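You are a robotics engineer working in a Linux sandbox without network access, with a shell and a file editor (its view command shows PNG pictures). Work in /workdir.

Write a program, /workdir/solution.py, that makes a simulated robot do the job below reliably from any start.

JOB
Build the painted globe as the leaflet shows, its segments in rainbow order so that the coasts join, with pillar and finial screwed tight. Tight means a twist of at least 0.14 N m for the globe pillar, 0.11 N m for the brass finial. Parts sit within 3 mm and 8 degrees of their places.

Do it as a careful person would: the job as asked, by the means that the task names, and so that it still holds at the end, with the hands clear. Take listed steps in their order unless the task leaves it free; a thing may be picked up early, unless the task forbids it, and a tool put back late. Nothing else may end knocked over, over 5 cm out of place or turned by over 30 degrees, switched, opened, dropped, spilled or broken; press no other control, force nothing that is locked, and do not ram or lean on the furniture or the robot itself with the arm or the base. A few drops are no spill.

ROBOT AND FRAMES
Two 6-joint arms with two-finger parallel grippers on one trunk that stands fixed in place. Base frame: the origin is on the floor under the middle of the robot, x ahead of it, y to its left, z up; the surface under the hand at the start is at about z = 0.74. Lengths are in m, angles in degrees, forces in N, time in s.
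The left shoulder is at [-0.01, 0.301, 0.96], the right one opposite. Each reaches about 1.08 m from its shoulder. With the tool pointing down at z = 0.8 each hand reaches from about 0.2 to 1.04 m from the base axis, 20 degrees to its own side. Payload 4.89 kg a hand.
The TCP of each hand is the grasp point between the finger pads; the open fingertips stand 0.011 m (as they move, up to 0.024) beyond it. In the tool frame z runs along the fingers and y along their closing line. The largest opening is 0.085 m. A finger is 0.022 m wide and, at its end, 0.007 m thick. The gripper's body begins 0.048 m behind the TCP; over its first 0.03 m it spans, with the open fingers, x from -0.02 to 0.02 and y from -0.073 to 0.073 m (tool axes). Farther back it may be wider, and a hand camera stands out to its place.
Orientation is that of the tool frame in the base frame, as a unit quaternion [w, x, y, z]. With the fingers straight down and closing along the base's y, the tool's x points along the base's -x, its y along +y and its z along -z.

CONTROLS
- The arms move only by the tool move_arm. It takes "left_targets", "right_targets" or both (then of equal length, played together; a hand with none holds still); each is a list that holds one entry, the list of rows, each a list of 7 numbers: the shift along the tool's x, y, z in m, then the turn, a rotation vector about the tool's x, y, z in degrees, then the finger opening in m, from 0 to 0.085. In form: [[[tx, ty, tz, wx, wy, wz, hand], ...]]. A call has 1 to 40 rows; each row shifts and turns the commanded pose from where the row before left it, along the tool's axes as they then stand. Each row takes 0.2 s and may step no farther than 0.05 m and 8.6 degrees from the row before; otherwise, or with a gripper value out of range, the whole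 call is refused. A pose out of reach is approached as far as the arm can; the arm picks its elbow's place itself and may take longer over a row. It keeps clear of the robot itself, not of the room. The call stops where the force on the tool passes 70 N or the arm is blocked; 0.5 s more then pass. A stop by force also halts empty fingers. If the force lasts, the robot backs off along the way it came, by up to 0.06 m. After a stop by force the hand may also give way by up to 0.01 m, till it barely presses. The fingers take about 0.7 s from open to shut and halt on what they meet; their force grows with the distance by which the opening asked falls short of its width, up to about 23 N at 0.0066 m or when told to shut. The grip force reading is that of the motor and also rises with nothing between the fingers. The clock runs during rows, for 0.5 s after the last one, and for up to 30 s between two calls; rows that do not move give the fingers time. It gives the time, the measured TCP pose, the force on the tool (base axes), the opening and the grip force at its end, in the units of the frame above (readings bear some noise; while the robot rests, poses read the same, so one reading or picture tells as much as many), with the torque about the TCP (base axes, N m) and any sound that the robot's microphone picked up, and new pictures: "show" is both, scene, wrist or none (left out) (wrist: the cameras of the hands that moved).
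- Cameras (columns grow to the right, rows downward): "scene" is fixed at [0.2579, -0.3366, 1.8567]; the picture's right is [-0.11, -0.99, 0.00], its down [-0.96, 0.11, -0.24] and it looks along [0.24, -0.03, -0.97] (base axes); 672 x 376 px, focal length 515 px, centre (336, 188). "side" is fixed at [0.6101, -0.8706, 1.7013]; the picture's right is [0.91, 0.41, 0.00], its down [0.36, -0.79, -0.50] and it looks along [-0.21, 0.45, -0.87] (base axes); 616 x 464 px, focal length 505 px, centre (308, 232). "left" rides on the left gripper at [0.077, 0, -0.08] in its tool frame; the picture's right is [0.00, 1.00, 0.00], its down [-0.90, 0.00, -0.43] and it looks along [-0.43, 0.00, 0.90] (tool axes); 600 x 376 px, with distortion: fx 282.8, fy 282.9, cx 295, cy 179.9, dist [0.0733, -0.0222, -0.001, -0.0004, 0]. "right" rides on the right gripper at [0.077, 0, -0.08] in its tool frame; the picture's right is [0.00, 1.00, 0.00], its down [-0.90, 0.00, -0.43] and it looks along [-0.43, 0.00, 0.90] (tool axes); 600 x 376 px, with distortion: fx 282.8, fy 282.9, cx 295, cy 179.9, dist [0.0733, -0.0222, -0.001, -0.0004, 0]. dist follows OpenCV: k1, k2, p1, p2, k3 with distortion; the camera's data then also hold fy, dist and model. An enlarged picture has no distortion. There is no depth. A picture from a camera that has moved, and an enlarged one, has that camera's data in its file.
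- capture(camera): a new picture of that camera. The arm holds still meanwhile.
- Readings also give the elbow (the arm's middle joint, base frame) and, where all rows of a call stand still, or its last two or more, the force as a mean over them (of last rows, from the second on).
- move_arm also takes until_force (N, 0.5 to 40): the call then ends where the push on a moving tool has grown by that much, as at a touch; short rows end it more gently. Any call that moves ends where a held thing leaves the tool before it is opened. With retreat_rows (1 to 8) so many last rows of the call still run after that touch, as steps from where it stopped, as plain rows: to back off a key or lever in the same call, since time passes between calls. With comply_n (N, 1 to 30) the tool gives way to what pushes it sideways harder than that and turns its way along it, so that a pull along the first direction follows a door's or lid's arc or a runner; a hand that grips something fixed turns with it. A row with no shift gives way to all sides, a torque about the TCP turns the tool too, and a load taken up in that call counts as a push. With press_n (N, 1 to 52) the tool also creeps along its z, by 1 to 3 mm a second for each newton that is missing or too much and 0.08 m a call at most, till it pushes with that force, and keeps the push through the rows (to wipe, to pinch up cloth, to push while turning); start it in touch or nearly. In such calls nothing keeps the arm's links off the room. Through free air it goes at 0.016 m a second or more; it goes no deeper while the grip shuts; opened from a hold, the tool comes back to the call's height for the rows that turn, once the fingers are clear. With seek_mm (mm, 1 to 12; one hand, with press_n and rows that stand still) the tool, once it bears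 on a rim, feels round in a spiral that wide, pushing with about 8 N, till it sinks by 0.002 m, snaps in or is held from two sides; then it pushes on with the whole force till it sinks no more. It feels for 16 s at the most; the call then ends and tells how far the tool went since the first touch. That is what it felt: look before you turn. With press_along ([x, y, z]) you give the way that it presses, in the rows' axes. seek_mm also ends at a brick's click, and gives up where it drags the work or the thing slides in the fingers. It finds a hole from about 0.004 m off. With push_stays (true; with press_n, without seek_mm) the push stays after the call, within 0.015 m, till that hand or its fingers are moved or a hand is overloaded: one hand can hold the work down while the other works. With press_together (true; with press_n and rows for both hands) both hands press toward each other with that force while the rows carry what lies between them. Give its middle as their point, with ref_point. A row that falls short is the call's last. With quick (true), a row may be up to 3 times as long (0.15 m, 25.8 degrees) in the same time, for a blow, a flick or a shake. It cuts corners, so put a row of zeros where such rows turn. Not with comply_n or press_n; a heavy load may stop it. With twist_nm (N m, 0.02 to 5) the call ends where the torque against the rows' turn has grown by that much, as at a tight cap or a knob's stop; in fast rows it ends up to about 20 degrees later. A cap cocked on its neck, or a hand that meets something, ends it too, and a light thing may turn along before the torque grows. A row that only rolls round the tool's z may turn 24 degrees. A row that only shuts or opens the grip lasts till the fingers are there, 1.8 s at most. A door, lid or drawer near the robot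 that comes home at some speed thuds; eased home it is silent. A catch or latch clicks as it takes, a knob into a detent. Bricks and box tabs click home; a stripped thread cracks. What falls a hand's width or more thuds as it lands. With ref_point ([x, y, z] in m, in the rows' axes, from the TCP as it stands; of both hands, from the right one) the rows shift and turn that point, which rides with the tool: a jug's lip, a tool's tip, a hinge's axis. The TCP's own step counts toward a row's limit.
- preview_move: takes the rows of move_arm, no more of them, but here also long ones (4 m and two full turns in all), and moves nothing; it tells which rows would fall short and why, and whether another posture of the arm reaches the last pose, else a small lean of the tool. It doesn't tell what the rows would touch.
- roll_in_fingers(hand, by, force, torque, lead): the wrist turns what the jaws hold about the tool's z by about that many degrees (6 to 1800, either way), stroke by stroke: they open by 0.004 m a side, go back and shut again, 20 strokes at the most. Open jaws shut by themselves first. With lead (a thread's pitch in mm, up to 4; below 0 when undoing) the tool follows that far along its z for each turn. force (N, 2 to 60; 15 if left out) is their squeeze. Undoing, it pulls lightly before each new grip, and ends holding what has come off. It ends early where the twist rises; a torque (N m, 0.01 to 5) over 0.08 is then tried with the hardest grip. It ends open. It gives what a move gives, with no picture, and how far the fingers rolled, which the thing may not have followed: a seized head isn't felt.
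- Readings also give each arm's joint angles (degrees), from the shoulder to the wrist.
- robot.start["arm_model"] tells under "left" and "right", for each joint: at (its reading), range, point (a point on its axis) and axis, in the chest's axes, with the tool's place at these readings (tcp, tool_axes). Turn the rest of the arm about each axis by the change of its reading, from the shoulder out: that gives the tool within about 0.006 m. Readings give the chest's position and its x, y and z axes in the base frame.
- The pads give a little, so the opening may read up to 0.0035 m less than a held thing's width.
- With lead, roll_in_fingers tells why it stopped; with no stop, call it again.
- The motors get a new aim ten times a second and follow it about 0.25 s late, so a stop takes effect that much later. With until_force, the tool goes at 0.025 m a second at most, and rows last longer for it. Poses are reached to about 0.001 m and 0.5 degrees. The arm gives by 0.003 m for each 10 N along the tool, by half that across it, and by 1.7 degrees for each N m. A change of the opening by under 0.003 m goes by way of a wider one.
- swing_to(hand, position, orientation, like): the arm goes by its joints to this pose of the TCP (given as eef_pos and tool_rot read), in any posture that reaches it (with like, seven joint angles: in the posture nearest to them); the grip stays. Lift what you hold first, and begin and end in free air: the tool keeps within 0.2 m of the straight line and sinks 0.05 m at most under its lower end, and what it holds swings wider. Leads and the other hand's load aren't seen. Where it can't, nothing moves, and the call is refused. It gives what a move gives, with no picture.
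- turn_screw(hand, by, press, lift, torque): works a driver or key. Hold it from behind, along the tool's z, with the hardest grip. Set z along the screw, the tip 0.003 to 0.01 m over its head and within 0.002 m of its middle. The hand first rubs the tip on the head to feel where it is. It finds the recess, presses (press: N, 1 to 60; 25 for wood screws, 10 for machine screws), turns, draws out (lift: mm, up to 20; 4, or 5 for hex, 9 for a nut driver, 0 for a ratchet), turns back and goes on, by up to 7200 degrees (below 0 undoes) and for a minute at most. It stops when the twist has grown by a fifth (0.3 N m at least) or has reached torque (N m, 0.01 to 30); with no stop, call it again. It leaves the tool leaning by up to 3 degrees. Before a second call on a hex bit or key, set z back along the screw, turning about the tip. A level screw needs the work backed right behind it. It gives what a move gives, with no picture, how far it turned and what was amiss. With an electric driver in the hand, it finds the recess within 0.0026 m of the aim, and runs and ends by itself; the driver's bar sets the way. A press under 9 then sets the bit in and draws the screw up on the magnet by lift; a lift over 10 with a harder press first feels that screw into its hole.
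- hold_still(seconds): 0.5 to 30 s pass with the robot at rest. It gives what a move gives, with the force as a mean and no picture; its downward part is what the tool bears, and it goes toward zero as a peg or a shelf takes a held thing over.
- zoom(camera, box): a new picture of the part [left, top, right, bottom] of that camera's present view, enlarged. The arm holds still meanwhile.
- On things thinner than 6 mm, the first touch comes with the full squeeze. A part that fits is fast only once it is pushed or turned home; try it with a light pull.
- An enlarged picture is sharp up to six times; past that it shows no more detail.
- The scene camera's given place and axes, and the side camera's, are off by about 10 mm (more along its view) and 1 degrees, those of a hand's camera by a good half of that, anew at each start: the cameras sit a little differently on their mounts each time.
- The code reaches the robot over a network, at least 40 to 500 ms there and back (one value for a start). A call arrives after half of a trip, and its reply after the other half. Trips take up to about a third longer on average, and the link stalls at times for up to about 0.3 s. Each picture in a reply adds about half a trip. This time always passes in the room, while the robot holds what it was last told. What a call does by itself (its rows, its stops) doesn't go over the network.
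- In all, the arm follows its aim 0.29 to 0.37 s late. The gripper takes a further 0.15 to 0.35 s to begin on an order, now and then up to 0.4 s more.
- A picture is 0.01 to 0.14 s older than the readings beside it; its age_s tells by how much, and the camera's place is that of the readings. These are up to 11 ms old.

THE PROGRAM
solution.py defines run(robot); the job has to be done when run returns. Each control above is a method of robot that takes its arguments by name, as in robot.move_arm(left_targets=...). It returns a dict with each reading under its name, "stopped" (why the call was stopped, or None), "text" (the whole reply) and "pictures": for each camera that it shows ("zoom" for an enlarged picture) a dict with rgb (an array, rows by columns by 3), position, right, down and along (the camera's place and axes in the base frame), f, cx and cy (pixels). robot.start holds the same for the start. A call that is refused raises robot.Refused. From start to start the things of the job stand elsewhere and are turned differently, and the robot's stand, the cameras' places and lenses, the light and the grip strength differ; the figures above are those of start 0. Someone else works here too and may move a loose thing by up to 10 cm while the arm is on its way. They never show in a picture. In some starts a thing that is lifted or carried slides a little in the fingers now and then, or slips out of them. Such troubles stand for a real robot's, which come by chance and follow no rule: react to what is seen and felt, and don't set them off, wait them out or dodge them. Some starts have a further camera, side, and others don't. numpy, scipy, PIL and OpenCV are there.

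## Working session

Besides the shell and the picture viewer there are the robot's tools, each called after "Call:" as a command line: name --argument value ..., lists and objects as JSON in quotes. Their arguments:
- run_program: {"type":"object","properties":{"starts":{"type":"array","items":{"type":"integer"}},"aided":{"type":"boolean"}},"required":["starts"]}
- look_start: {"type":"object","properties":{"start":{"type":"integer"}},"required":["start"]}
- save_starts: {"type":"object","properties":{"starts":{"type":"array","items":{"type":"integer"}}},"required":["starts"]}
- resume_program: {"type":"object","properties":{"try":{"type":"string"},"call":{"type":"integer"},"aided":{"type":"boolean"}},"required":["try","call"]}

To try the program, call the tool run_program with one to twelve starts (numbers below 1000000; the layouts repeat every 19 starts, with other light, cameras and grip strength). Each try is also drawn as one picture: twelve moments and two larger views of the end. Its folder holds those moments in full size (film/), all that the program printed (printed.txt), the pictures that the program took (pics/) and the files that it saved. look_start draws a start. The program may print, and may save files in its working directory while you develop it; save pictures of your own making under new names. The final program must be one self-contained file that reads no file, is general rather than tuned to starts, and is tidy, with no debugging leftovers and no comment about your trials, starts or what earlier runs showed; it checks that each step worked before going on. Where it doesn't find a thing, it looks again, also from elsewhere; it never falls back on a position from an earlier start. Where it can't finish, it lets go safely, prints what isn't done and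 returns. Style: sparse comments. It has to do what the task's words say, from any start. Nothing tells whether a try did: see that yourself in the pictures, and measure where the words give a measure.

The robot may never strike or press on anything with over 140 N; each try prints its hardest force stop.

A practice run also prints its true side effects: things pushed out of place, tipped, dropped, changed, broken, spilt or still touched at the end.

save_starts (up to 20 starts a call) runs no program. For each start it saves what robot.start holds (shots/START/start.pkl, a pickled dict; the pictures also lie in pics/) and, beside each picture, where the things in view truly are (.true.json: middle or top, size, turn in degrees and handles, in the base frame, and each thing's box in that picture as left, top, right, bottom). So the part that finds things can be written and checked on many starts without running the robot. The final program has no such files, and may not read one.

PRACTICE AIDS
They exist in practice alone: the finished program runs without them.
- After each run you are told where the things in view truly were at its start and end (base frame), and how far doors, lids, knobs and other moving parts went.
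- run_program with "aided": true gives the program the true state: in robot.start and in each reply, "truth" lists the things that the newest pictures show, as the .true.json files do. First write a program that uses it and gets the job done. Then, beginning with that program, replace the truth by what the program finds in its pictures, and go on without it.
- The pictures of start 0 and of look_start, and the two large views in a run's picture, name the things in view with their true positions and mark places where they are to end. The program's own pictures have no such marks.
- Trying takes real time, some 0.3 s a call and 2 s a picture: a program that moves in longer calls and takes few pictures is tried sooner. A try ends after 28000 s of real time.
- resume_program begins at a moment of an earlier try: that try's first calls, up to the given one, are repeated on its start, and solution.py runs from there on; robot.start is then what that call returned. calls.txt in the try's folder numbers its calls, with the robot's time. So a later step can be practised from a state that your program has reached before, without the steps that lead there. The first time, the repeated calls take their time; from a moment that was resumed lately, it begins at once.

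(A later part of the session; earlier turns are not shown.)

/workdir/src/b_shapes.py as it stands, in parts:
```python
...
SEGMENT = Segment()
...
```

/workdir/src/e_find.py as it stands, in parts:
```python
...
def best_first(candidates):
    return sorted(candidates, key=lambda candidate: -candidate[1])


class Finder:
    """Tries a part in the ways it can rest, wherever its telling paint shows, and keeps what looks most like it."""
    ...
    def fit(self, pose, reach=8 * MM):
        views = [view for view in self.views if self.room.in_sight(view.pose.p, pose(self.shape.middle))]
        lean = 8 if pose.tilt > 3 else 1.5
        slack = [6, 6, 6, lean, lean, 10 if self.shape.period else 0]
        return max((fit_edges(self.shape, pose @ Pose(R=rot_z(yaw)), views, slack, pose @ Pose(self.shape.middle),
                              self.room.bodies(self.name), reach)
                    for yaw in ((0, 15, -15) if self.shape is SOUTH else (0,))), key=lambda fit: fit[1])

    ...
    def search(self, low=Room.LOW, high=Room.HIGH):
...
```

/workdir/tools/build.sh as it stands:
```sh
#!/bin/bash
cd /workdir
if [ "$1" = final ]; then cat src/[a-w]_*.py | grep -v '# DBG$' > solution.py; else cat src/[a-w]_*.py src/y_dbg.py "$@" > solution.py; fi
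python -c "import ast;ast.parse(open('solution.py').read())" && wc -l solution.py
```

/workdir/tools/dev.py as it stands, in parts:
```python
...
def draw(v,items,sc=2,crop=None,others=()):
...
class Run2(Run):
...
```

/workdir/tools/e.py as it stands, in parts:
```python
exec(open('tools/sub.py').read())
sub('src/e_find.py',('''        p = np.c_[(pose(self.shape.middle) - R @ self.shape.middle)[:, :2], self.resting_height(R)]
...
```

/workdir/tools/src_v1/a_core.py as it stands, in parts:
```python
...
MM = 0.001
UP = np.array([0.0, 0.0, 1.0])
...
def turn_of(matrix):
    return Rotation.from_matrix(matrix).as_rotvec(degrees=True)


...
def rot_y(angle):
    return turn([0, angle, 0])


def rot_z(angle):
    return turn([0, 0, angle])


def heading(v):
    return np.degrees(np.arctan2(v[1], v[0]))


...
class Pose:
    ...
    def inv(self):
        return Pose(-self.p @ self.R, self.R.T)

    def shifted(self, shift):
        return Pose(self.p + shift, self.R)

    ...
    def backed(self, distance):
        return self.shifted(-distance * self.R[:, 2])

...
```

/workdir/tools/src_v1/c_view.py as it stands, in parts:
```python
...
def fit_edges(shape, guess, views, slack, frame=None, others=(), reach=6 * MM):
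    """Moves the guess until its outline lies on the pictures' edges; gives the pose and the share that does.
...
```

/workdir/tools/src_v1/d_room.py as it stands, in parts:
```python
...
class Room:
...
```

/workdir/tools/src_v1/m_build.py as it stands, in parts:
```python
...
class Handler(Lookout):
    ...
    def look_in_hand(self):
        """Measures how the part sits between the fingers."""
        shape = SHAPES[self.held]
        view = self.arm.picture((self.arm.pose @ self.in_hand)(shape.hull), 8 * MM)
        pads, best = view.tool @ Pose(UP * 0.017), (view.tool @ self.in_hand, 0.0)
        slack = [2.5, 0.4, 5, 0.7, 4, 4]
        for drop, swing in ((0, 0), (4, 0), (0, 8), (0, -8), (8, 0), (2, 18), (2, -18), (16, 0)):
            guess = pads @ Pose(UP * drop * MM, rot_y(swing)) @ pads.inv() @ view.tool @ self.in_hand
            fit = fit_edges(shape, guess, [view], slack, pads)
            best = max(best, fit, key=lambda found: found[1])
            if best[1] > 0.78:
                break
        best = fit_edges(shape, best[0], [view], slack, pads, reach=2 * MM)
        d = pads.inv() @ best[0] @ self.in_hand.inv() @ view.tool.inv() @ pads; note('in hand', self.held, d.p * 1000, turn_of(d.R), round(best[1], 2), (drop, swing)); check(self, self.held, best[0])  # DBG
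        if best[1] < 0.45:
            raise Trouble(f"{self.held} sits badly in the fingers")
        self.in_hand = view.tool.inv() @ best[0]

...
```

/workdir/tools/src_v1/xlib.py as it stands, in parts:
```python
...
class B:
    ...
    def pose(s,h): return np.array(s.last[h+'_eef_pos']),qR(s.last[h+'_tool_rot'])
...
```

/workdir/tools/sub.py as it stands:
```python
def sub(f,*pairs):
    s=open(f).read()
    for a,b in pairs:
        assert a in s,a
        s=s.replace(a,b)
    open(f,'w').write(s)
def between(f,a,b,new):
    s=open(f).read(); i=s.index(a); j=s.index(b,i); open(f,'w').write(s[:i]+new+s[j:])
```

View /workdir/o.png

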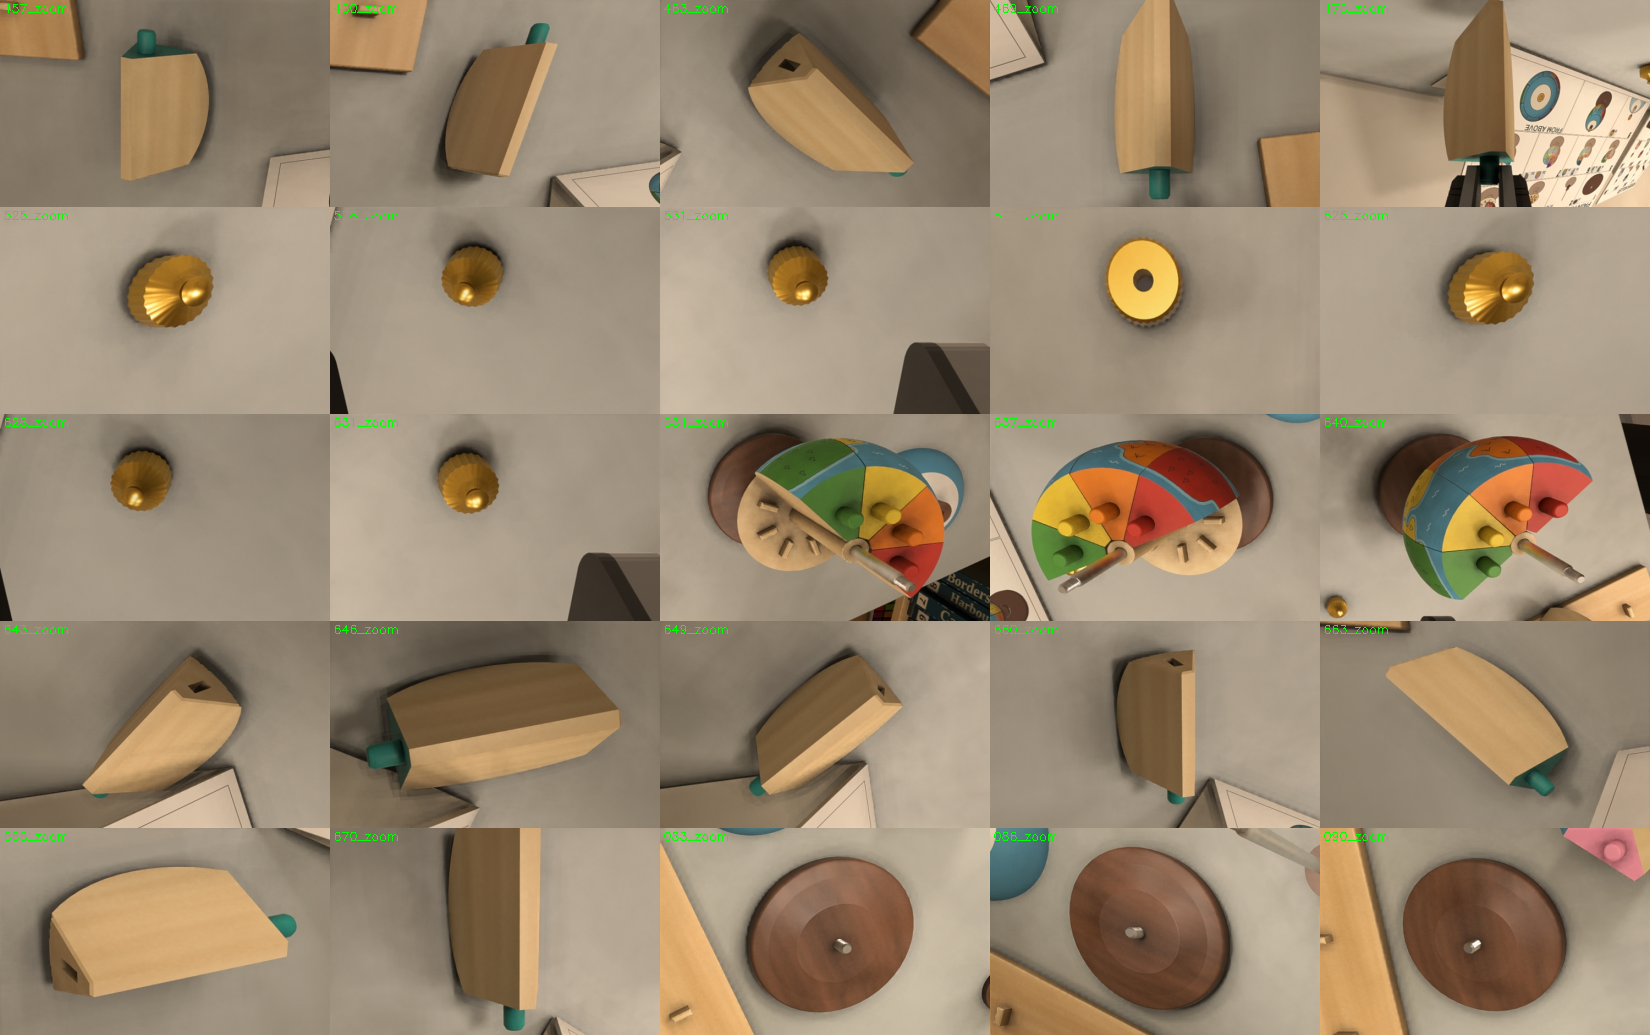

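```bash
cd /workdir; export OMP_NUM_THREADS=1 OPENBLAS_NUM_THREADS=1; cat > tools/t26.py <<'E'
exec(open('/workdir/tools/dev.py').read())
r=Run2('027_start100')
room=Room(.74,[r.view(m) for m in r.z[2:20]],[])
V=[r.view(m) for m in (411,414,417)]; v=V[0]; d=v.pose.R@np.r_[(np.array([300,188])-v.centre)/v.f,1]; c=v.pose.p+d*(.76-v.pose.p[2])/d[2]
p,q=Finder('teal',room,V).search(c-.08,c+.08)[0]; print(p.p,p.tilt,q)
h=r.view(422,.03); ih=(h.tool.backed(-.035)).inv()@p; print(ih.p*1000,ih.R)
view=r.view(429,.011); shape=SEGMENT; pads=view.tool @ Pose(UP * 0.017); slack = [2.5, 0.4, 5, 0.7, 4, 4]; out=[]
for drop,swing,spin in [(a,b,0) for a,b in ((0, 0), (4, 0), (0, 8), (0, -8), (8, 0), (2, 18), (2, -18), (16, 0))]+[(a,b,c) for c in (15,-15,30,-30) for a,b in ((0,0),(4,0),(0,8),(0,-8))]:
    guess = pads @ Pose(UP * drop * MM, rot_y(swing)) @ pads.inv() @ view.tool @ ih @ Pose(R=rot_z(spin))
    t=time.time(); fit = fit_edges(shape, guess, [view], slack, pads); out.append(fit)
    d=(view.tool@ih).inv()@fit[0]; print(drop,swing,spin,turn_of(d.R).round(),round(fit[1],2),round(time.time()-t,2))
cv2.imwrite('o.png',np.hstack([draw(view,[(shape,view.tool@ih)],1.3),draw(view,[(shape,best_first(out)[0][0])],1.3)]))
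E
python tools/t26.py
```

```text
[ 0.74 -0.54  0.78] 92.2902441481277 0.6221307430627536
[86.3  -0.63 64.1 ] [[-0.5  -0.05 -0.87]
 [-0.1   1.    0.  ]
 [ 0.86  0.08 -0.5 ]]
0 0 0 [ 2. -3. -1.] 0.3 0.03
4 0 0 [ 2. -3. -1.] 0.29 0.02
0 8 0 [ 1.  6. -2.] 0.26 0.02
0 -8 0 [ 2. -7. -1.] 0.35 0.02
8 0 0 [ 2. -3. -1.] 0.28 0.03
2 18 0 [-0. 20. -1.] 0.18 0.02
2 -18 0 [  3. -16.  -2.] 0.32 0.03
16 0 0 [ 2. -1. -2.] 0.31 0.03
0 0 15 [ 1.  2. 14.] 0.22 0.02
4 0 15 [ 0. -3. 15.] 0.33 0.03
0 8 15 [ 1.  9. 14.] 0.24 0.02
0 -8 15 [  0. -11.  14.] 0.25 0.03
0 0 -15 [  4.  -6. -17.] 0.23 0.03
4 0 -15 [  4.  -2. -15.] 0.36 0.02
0 8 -15 [  1.   7. -16.] 0.21 0.02
0 -8 -15 [  5. -10. -17.] 0.33 0.02
0 0 30 [ 0. -2. 30.] 0.23 0.02
4 0 30 [ 0. -0. 30.] 0.26 0.02
0 8 30 [ 3.  8. 29.] 0.3 0.02
0 -8 30 [ -1. -11.  30.] 0.25 0.02
0 0 -30 [ -0.  -2. -29.] 0.39 0.02
4 0 -30 [ -0.  -2. -29.] 0.36 0.02
0 8 -30 [ -3.   6. -29.] 0.33 0.02
0 -8 -30 [  2.  -8. -29.] 0.39 0.02
```

View /workdir/o.png

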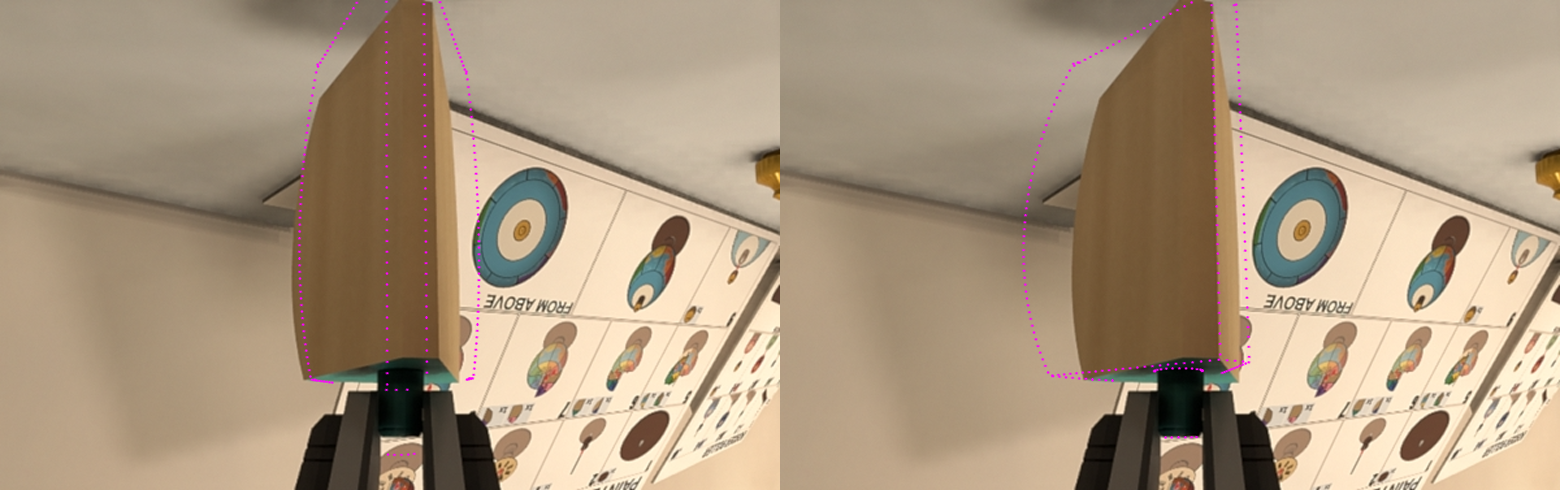

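```bash
cd /workdir; export OMP_NUM_THREADS=1 OPENBLAS_NUM_THREADS=1; python - <<'E'
s=open('tools/t26.py').read()
a=s.index('for drop,swing,spin'); b=s.index("cv2.imwrite")
s=s[:a]+'''for drop,swing,spin in itertools.product((0,4,8,12,16),(0,8,-8,18,-18),(0,12,-12)):
    guess = (pads @ Pose(R=rot_y(swing)) @ pads.inv() @ view.tool @ ih @ Pose(R=rot_z(spin))).shifted(-UP*drop*MM)
    fit = fit_edges(shape, guess, [view], [2.5, 0.4, 5, 3, 4, 4], pads); d=(view.tool@ih).inv()@fit[0]; out.append((*fit,drop,swing,spin,turn_of(d.R).round(),(view.tool.inv()@fit[0])(UP*.09)*1000))
for o in best_first(out)[:10]: print(o[1:])
print(ih(UP*.09)*1000)
'''+s[b:]
open('tools/t26.py','w').write(s)
E
python tools/t26.py
```

```text
[ 0.74 -0.54  0.78] 92.2902441481277 0.6221307430627536
[86.3  -0.63 64.1 ] [[-0.5  -0.05 -0.87]
 [-0.1   1.    0.  ]
 [ 0.86  0.08 -0.5 ]]
(np.float64(0.9326241134751773), 4, -18, 0, array([ 1., -9., -7.]), array([ 8.33, -0.18, 24.43]))
(np.float64(0.9295774647887324), 0, -18, 0, array([ 1., -9., -7.]), array([ 8.27, -0.2 , 24.51]))
(np.float64(0.9290780141843972), 8, -8, 0, array([ 1., -9., -7.]), array([ 8.31, -0.19, 24.46]))
(np.float64(0.9263157894736842), 0, -18, -12, array([ 1., -9., -7.]), array([ 8.24, -0.26, 24.56]))
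(np.float64(0.9263157894736842), 4, -18, -12, array([ 1., -9., -7.]), array([ 8.31, -0.28, 24.46]))
(np.float64(0.926056338028169), 0, 0, 0, array([ 1., -8., -7.]), array([ 8.11, -0.2 , 24.77]))
(np.float64(0.926056338028169), 0, -8, 0, array([ 1., -9., -7.]), array([ 8.17, -0.2 , 24.67]))
(np.float64(0.9257950530035336), 4, 0, 0, array([ 1., -9., -7.]), array([ 8.16, -0.2 , 24.7 ]))
(np.float64(0.9257950530035336), 4, -8, 0, array([ 1., -9., -7.]), array([ 8.25, -0.19, 24.55]))
(np.float64(0.925531914893617), 8, 0, 0, array([ 1., -9., -7.]), array([ 8.23, -0.2 , 24.6 ]))
[ 8.33 -0.36 19.14]
```

View /workdir/o.png

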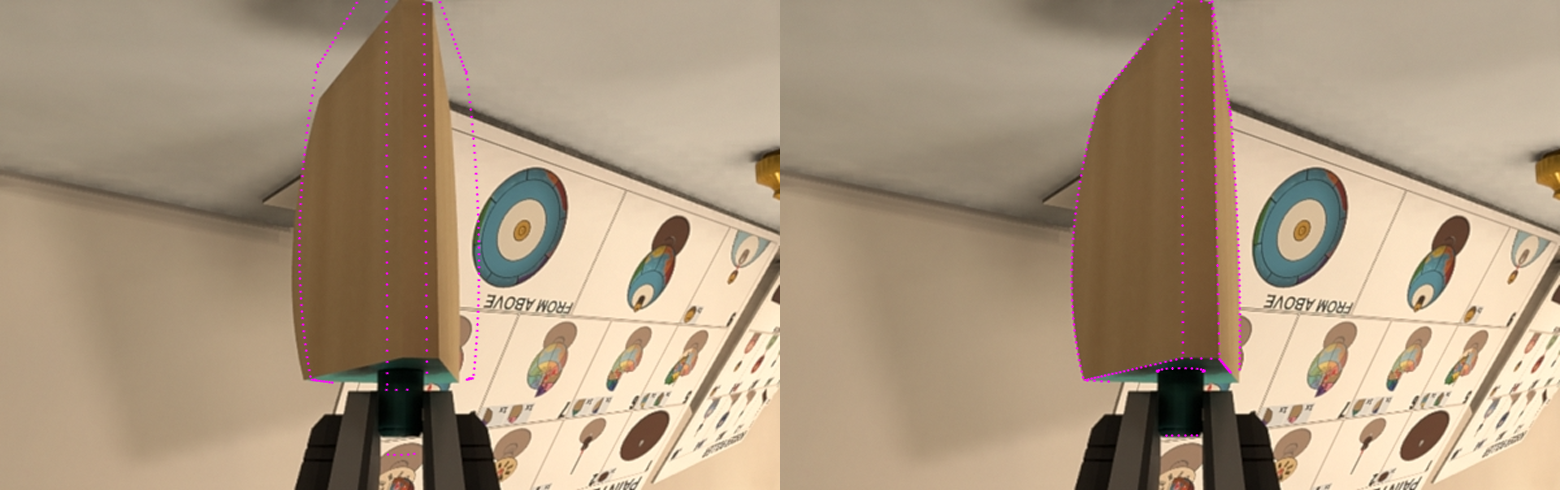

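```bash
cd /workdir; export OMP_NUM_THREADS=1 OPENBLAS_NUM_THREADS=1; python - <<'E'
s=open('tools/t26.py').read()
a=s.index('for drop,swing,spin'); b=s.index("cv2.imwrite")
s=s[:a]+'''pads=view.tool @ Pose(UP * 0.017, rot_y(heading(-ih.R[::-2, 2]))); print(pads.R[:,2],(view.tool@ih).R[:,2])
for drop,swing in ((0, 0), (4, 0), (0, 8), (0, -8), (8, 0), (2, 18), (2, -18), (16, 0)):
    guess = pads @ Pose(UP * drop * MM, rot_y(swing)) @ pads.inv() @ view.tool @ ih
    fit = fit_edges(shape, guess, [view], slack, pads); d=(view.tool@ih).inv()@fit[0]; out.append((*fit,drop,swing,turn_of(d.R).round(),(view.tool.inv()@fit[0])(UP*.09)*1000))
for o in out: print(o[1:])
'''+s[b:]
open('tools/t26.py','w').write(s)
exec(open('tools/sub.py').read())
sub('src/m_build.py',('''        pads, best = view.tool @ Pose(UP * 0.017), (view.tool @ self.in_hand, 0.0)
        slack = [2.5, 0.4, 5, 0.7, 4, 4]
''','''        # The part may slide along its own axis and turn about it, or swing about the pads.
        x, _, z = -self.in_hand.R[:, 2]
        pads = view.tool @ Pose(UP * 0.017, rot_y(np.degrees(np.arctan2(x, z))))
        best, slack = (view.tool @ self.in_hand, 0.0), [2.5, 0.4, 5, 0.7, 4, 4]
'''))
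E
grep -n -A3 "^def heading" src/a_core.py; python tools/t26.py
echo "_resume(12,0.537,-0.303,-141)" > /tmp/r.py; bash tools/build.sh /tmp/r.py
```

```text
51:def heading(v):
52-    return np.degrees(np.arctan2(v[1], v[0]))
53-
54-
[ 0.74 -0.54  0.78] 92.2902441481277 0.6221307430627536
[86.3  -0.63 64.1 ] [[-0.5  -0.05 -0.87]
 [-0.1   1.    0.  ]
 [ 0.86  0.08 -0.5 ]]
[-0. -0. -1.] [-0.  0.  1.]
(np.float64(0.9290780141843972), 0, 0, array([ 1., -9., -7.]), array([ 8.23, -0.19, 24.56]))
(np.float64(0.9184397163120568), 4, 0, array([ 1., -9., -7.]), array([ 8.2 , -0.18, 24.63]))
(np.float64(0.3173076923076923), 0, 8, array([-0.,  4., -4.]), array([ 8.27, -0.01, 17.75]))
(np.float64(0.9288256227758007), 0, -8, array([ 1., -9., -7.]), array([ 8.29, -0.17, 24.48]))
(np.float64(0.9222614840989399), 8, 0, array([ 1., -9., -7.]), array([ 8.19, -0.18, 24.66]))
(np.float64(0.24858757062146894), 2, 18, array([-1., 17., -3.]), array([11.  , -0.15, 17.86]))
(np.float64(0.9326241134751773), 2, -18, array([ 1., -9., -7.]), array([ 8.38, -0.14, 24.33]))
(np.float64(0.3235294117647059), 16, 0, array([ 0., -5., -8.]), array([21.78, -0.31, 30.72]))
1888 solution.py
```

Call:
resume_program --try "027_start109" --call 928 --aided true

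```text
start 109: the program ran to its end; ended at 2259 s after 244 calls; force stops 0; side effects: none; picture: runs/030_start109/film.png
truly, at the start (base frame, m): weighted globe foot middle [0.547, -0.3, 0.757], turned -90.0 degrees; south cap middle [0.439, -0.168, 0.793], turned -87.0 degrees; red globe segment middle [0.457, -0.04, 0.799], turned 149.0 degrees; orange globe segment middle [0.559, -0.468, 0.79], turned 2.0 degrees; yellow globe segment middle [0.41, -0.293, 0.79], turned 131.0 degrees; green globe segment middle [0.644, -0.179, 0.79], turned -44.0 degrees; teal globe segment middle [0.425, -0.615, 0.799], turned 25.0 degrees; blue globe segment middle [0.468, 0.058, 0.79], turned 59.0 degrees; purple globe segment middle [0.789, -0.006, 0.79], turned -132.0 degrees; pink globe segment middle [0.668, -0.296, 0.79], turned -112.0 degrees; north cap middle [0.441, -0.46, 0.761], turned -99.0 degrees; globe pillar middle [0.567, -0.183, 0.84], turned -88.0 degrees; brass finial middle [0.609, -0.404, 0.754], turned 96.0 degrees; drying board middle [0.547, -0.05, 0.749], turned -90.0 degrees; drying board middle [0.575, -0.592, 0.749], turned -93.0 degrees; black spacer middle [0.477, 0.13, 0.744], turned -180.0 degrees
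truly, at the end (base frame, m): weighted globe foot middle [0.537, -0.303, 0.757], turned -109.0 degrees; red globe segment middle [0.505, -0.328, 0.874], turned -143.0 degrees; orange globe segment middle [0.531, -0.343, 0.874], turned -98.0 degrees; yellow globe segment middle [0.561, -0.336, 0.874], turned -53.0 degrees; green globe segment middle [0.576, -0.309, 0.874], turned -8.0 degrees; teal globe segment middle [0.569, -0.28, 0.874], turned 37.0 degrees; blue globe segment middle [0.543, -0.264, 0.874], turned 82.0 degrees; purple globe segment middle [0.513, -0.272, 0.874], turned 127.0 degrees; pink globe segment middle [0.497, -0.298, 0.874], turned 171.0 degrees; north cap middle [0.537, -0.303, 0.931], turned -103.0 degrees; brass finial middle [0.537, -0.303, 0.967], turned 2.0 degrees; leaflet middle [0.83, -0.297, 0.873], turned -92.0 degrees; drying board middle [0.575, -0.592, 0.749], turned -93.0 degrees
The globe is built.
```

```bash
cd /workdir; grep -v "vs truth\|stroke\|tops\|  twist" runs/030_start109/log.txt | cut -c1-170 | head -70
```

```text
[40 1886s] leaflet 478 6 0.86 [ 833.23 -296.62] -2.1
[40 1886s] leaflet 187 11 0.95 [840.83 280.38] -0.3
[40 1886s] survey 18 1035 [ 0.32 -5.78 -0.77] [ 0.6  -0.32  0.47]
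[40 1886s]   finial [([0.456, -0.413, 0.756], 120, 0.56), ([0.447, 0.301, 0.739], 1, 0.55)]
[49 1912s]   choose finial [([0.456, -0.414, 0.756], 124, 0.7), ([0.456, -0.414, 0.756], 124, 0.71), ([0.456, -0.414, 0.756], 124, 0.7)]
[58 1930s] globe [ 0.15  0.01 -0.32] -0.4 0.79 [ 537.18 -302.26  739.4 ] -141.8
[67 1946s] locate finial 3 0.67 [ 455.97 -413.1   756.25] 123.9
[68 1946s] shift finial tool tilt 14 20 [ 0.66 -0.49  0.75] 90 [-29.97  -3.19  13.49 -76.55] [-18.03  19.64  -3.84 -10.62]
[71 1954s] hover finial [0.14 0.69 0.26] 0.99 lean 110 contact 0.01 0.038
[73 1959s] grip 0.023 [ 0.2 -0.2 -0.6] [-0.14 -2.82 -0.38]
[77 1967s] in hand finial [0.98 0.02 1.05] [ 0.25 -0.98  0.15] 0.99 (0, 0)
[80 1974s] put down [-0.6 -0.3  0.3] -1.6769689724949188
[91 1994s] locate finial 3 0.7 [ 663.13 -492.81  750.84] 90.1
[92 1994s] shift finial tool tilt 20 48 [ 0.66 -0.49  0.74] 22 [-22.35 -19.47   5.27 -14.57] [-31.32  41.19  27.23  27.6 ]
[95 2002s] hover finial [0.83 0.49 0.23] 0.99 lean 70 contact 0.006 0.038
[97 2007s] grip 0.0232 [-1.3 -0.1  0. ] [ 0.04  1.2  -0.43]
[101 2017s] in hand finial [0.38 0.03 0.95] [ 0.15  0.44 -0.07] 0.97 (0, 0)
[105 2026s] put down [-0.1  0.2  0.3] -1.1052971250015142
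[116 2046s] locate finial 3 0.74 [ 660.16 -497.75  739.17] 0.4
[119 2052s] hover finial [0.73 0.5  0.16] 1.0 lean 0 contact 0.0075 0.038
[121 2057s] grip 0.0236 [ 0.6 -0.8  0.5] [ 0.71 -0.13  1.05]
[127 2066s] in hand finial [ 0.09 -0.02  0.04] [ 0.02  0.37 -0.22] 0.99 (0, 0)
[128 2066s] line up [-0.06  0.4   0.  ] 0.6 0.75
[132 2075s] sink 6.1 [-0.4   0.11 -0.2 ] [2.3  3.53 1.  ] [ 0.38 -0.05]
[134 2076s] thread finial 6.8 0.8 0.95 [ 2.06 -1.44] [0.35 0.48]
[140 2089s] thread finial 5.4 0.76 0.98 [0.15 0.15] [0.07 0.18]
[146 2104s] thread finial 4.5 0.76 0.94 [ 0.03 -0.4 ] [0.07 0.19]
[152 2118s] thread finial 3.6 0.76 0.93 [-0.43 -0.35] [0.09 0.17]
[158 2132s] thread finial 2.7 0.76 0.93 [0.63 0.62] [0.06 0.21]
[164 2146s] thread finial 1.7 0.76 0.97 [ 0.84 -0.68] [0.05 0.26]
[170 2162s] thread finial 0.8 0.76 0.92 [0.81 0.48] [0.03 0.29]
[174 2174s] STOP stopped in row 16 (right hand): the torque grew by the amount asked; the commanded pose is now the m [ 0.9 -0.1  0.3] [ 0.54 -0.3   0.98]
[177 2177s] thread finial 0.3 0.75 0.98 [0.83 0.72] [0.31 0.08]
[180 2182s] thread finial 0.5 0.74 0.98 [ 0.2  -0.38] [0.25 0.43]
The finial holds a twist of 0.17 N m.
[243 2255s] globe [-0.47 -0.17  0.  ] -0.9 0.75 [ 537.14 -302.96  739.7 ] -143.2
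[243 2255s] inspect finial [-0.35 -0.03  0.11] [-0.04  0.21  0.  ] 0.96
The globe is built.
```

```bash
cd /workdir; bash tools/build.sh final; cp solution.py tools/final_v2.txt; diff tools/final_v1.txt solution.py; awk 'length>120' solution.py | wc -l; grep -n "note(\|DBG\|open(\|truth" solution.py
```

```text
1818 solution.py
306c306
< FINIAL = Turned([(r, z, "brass") for r, z in ((0, 0), (9, 0), (9, 2), (12, 3), (12, 13), (4, 20), (5, 23), (3, 27),
---
> FINIAL = Turned([(r, z, "brass") for r, z in ((0, 0), (9, 0), (9, 2), (12, 4), (12, 14), (6, 18), (4, 21), (5, 24),
308c308
<                 [(12, 3), (12, 13), (5, 23)], handle=(12, 1.5, 13), step=1.2 * MM)
---
>                 [(9, 0), (12, 4), (12, 14), (5, 24)], handle=(12, 1.5, 13), step=1.2 * MM)
675c675
<              FINIAL: [(tilt, 0, "brass", (0, 0, 12)) for tilt in (0, 90, 125)],
---
>              FINIAL: [(tilt, 0, "brass", (0, 0, 12)) for tilt in (0, 90, 123)],
765a766,771
>     def headings(self, pose):
>         """The part lying at that place and pointing every way."""
>         R = np.array([rot_z(yaw) @ rot_y(tilt) for tilt, *_ in self.rests[1:] for yaw in range(0, 360, 30)])
>         centre = self.shape.skin[0].mean(axis=0)
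>         return map(Pose, np.c_[(pose(centre) - R @ centre)[:, :2], self.resting_height(R)], R)
> 
772a779,782
>         pose, score = best_first(found)[0] if found else (None, 1)
>         # The finial is too squat for its paint to tell which way it lies.
>         if self.shape is FINIAL and score < 0.6 and len(self.views) <= 3:
>             found += map(self.sharpen, self.headings(pose))
1432,1433c1442,1445
<         pads, best = view.tool @ Pose(UP * 0.017), (view.tool @ self.in_hand, 0.0)
<         slack = [2.5, 0.4, 5, 0.7, 4, 4]
---
>         # The part may slide along its own axis and turn about it, or swing about the pads.
>         x, _, z = -self.in_hand.R[:, 2]
>         pads = view.tool @ Pose(UP * 0.017, rot_y(np.degrees(np.arctan2(x, z))))
>         best, slack = (view.tool @ self.in_hand, 0.0), [2.5, 0.4, 5, 0.7, 4, 4]
0
```

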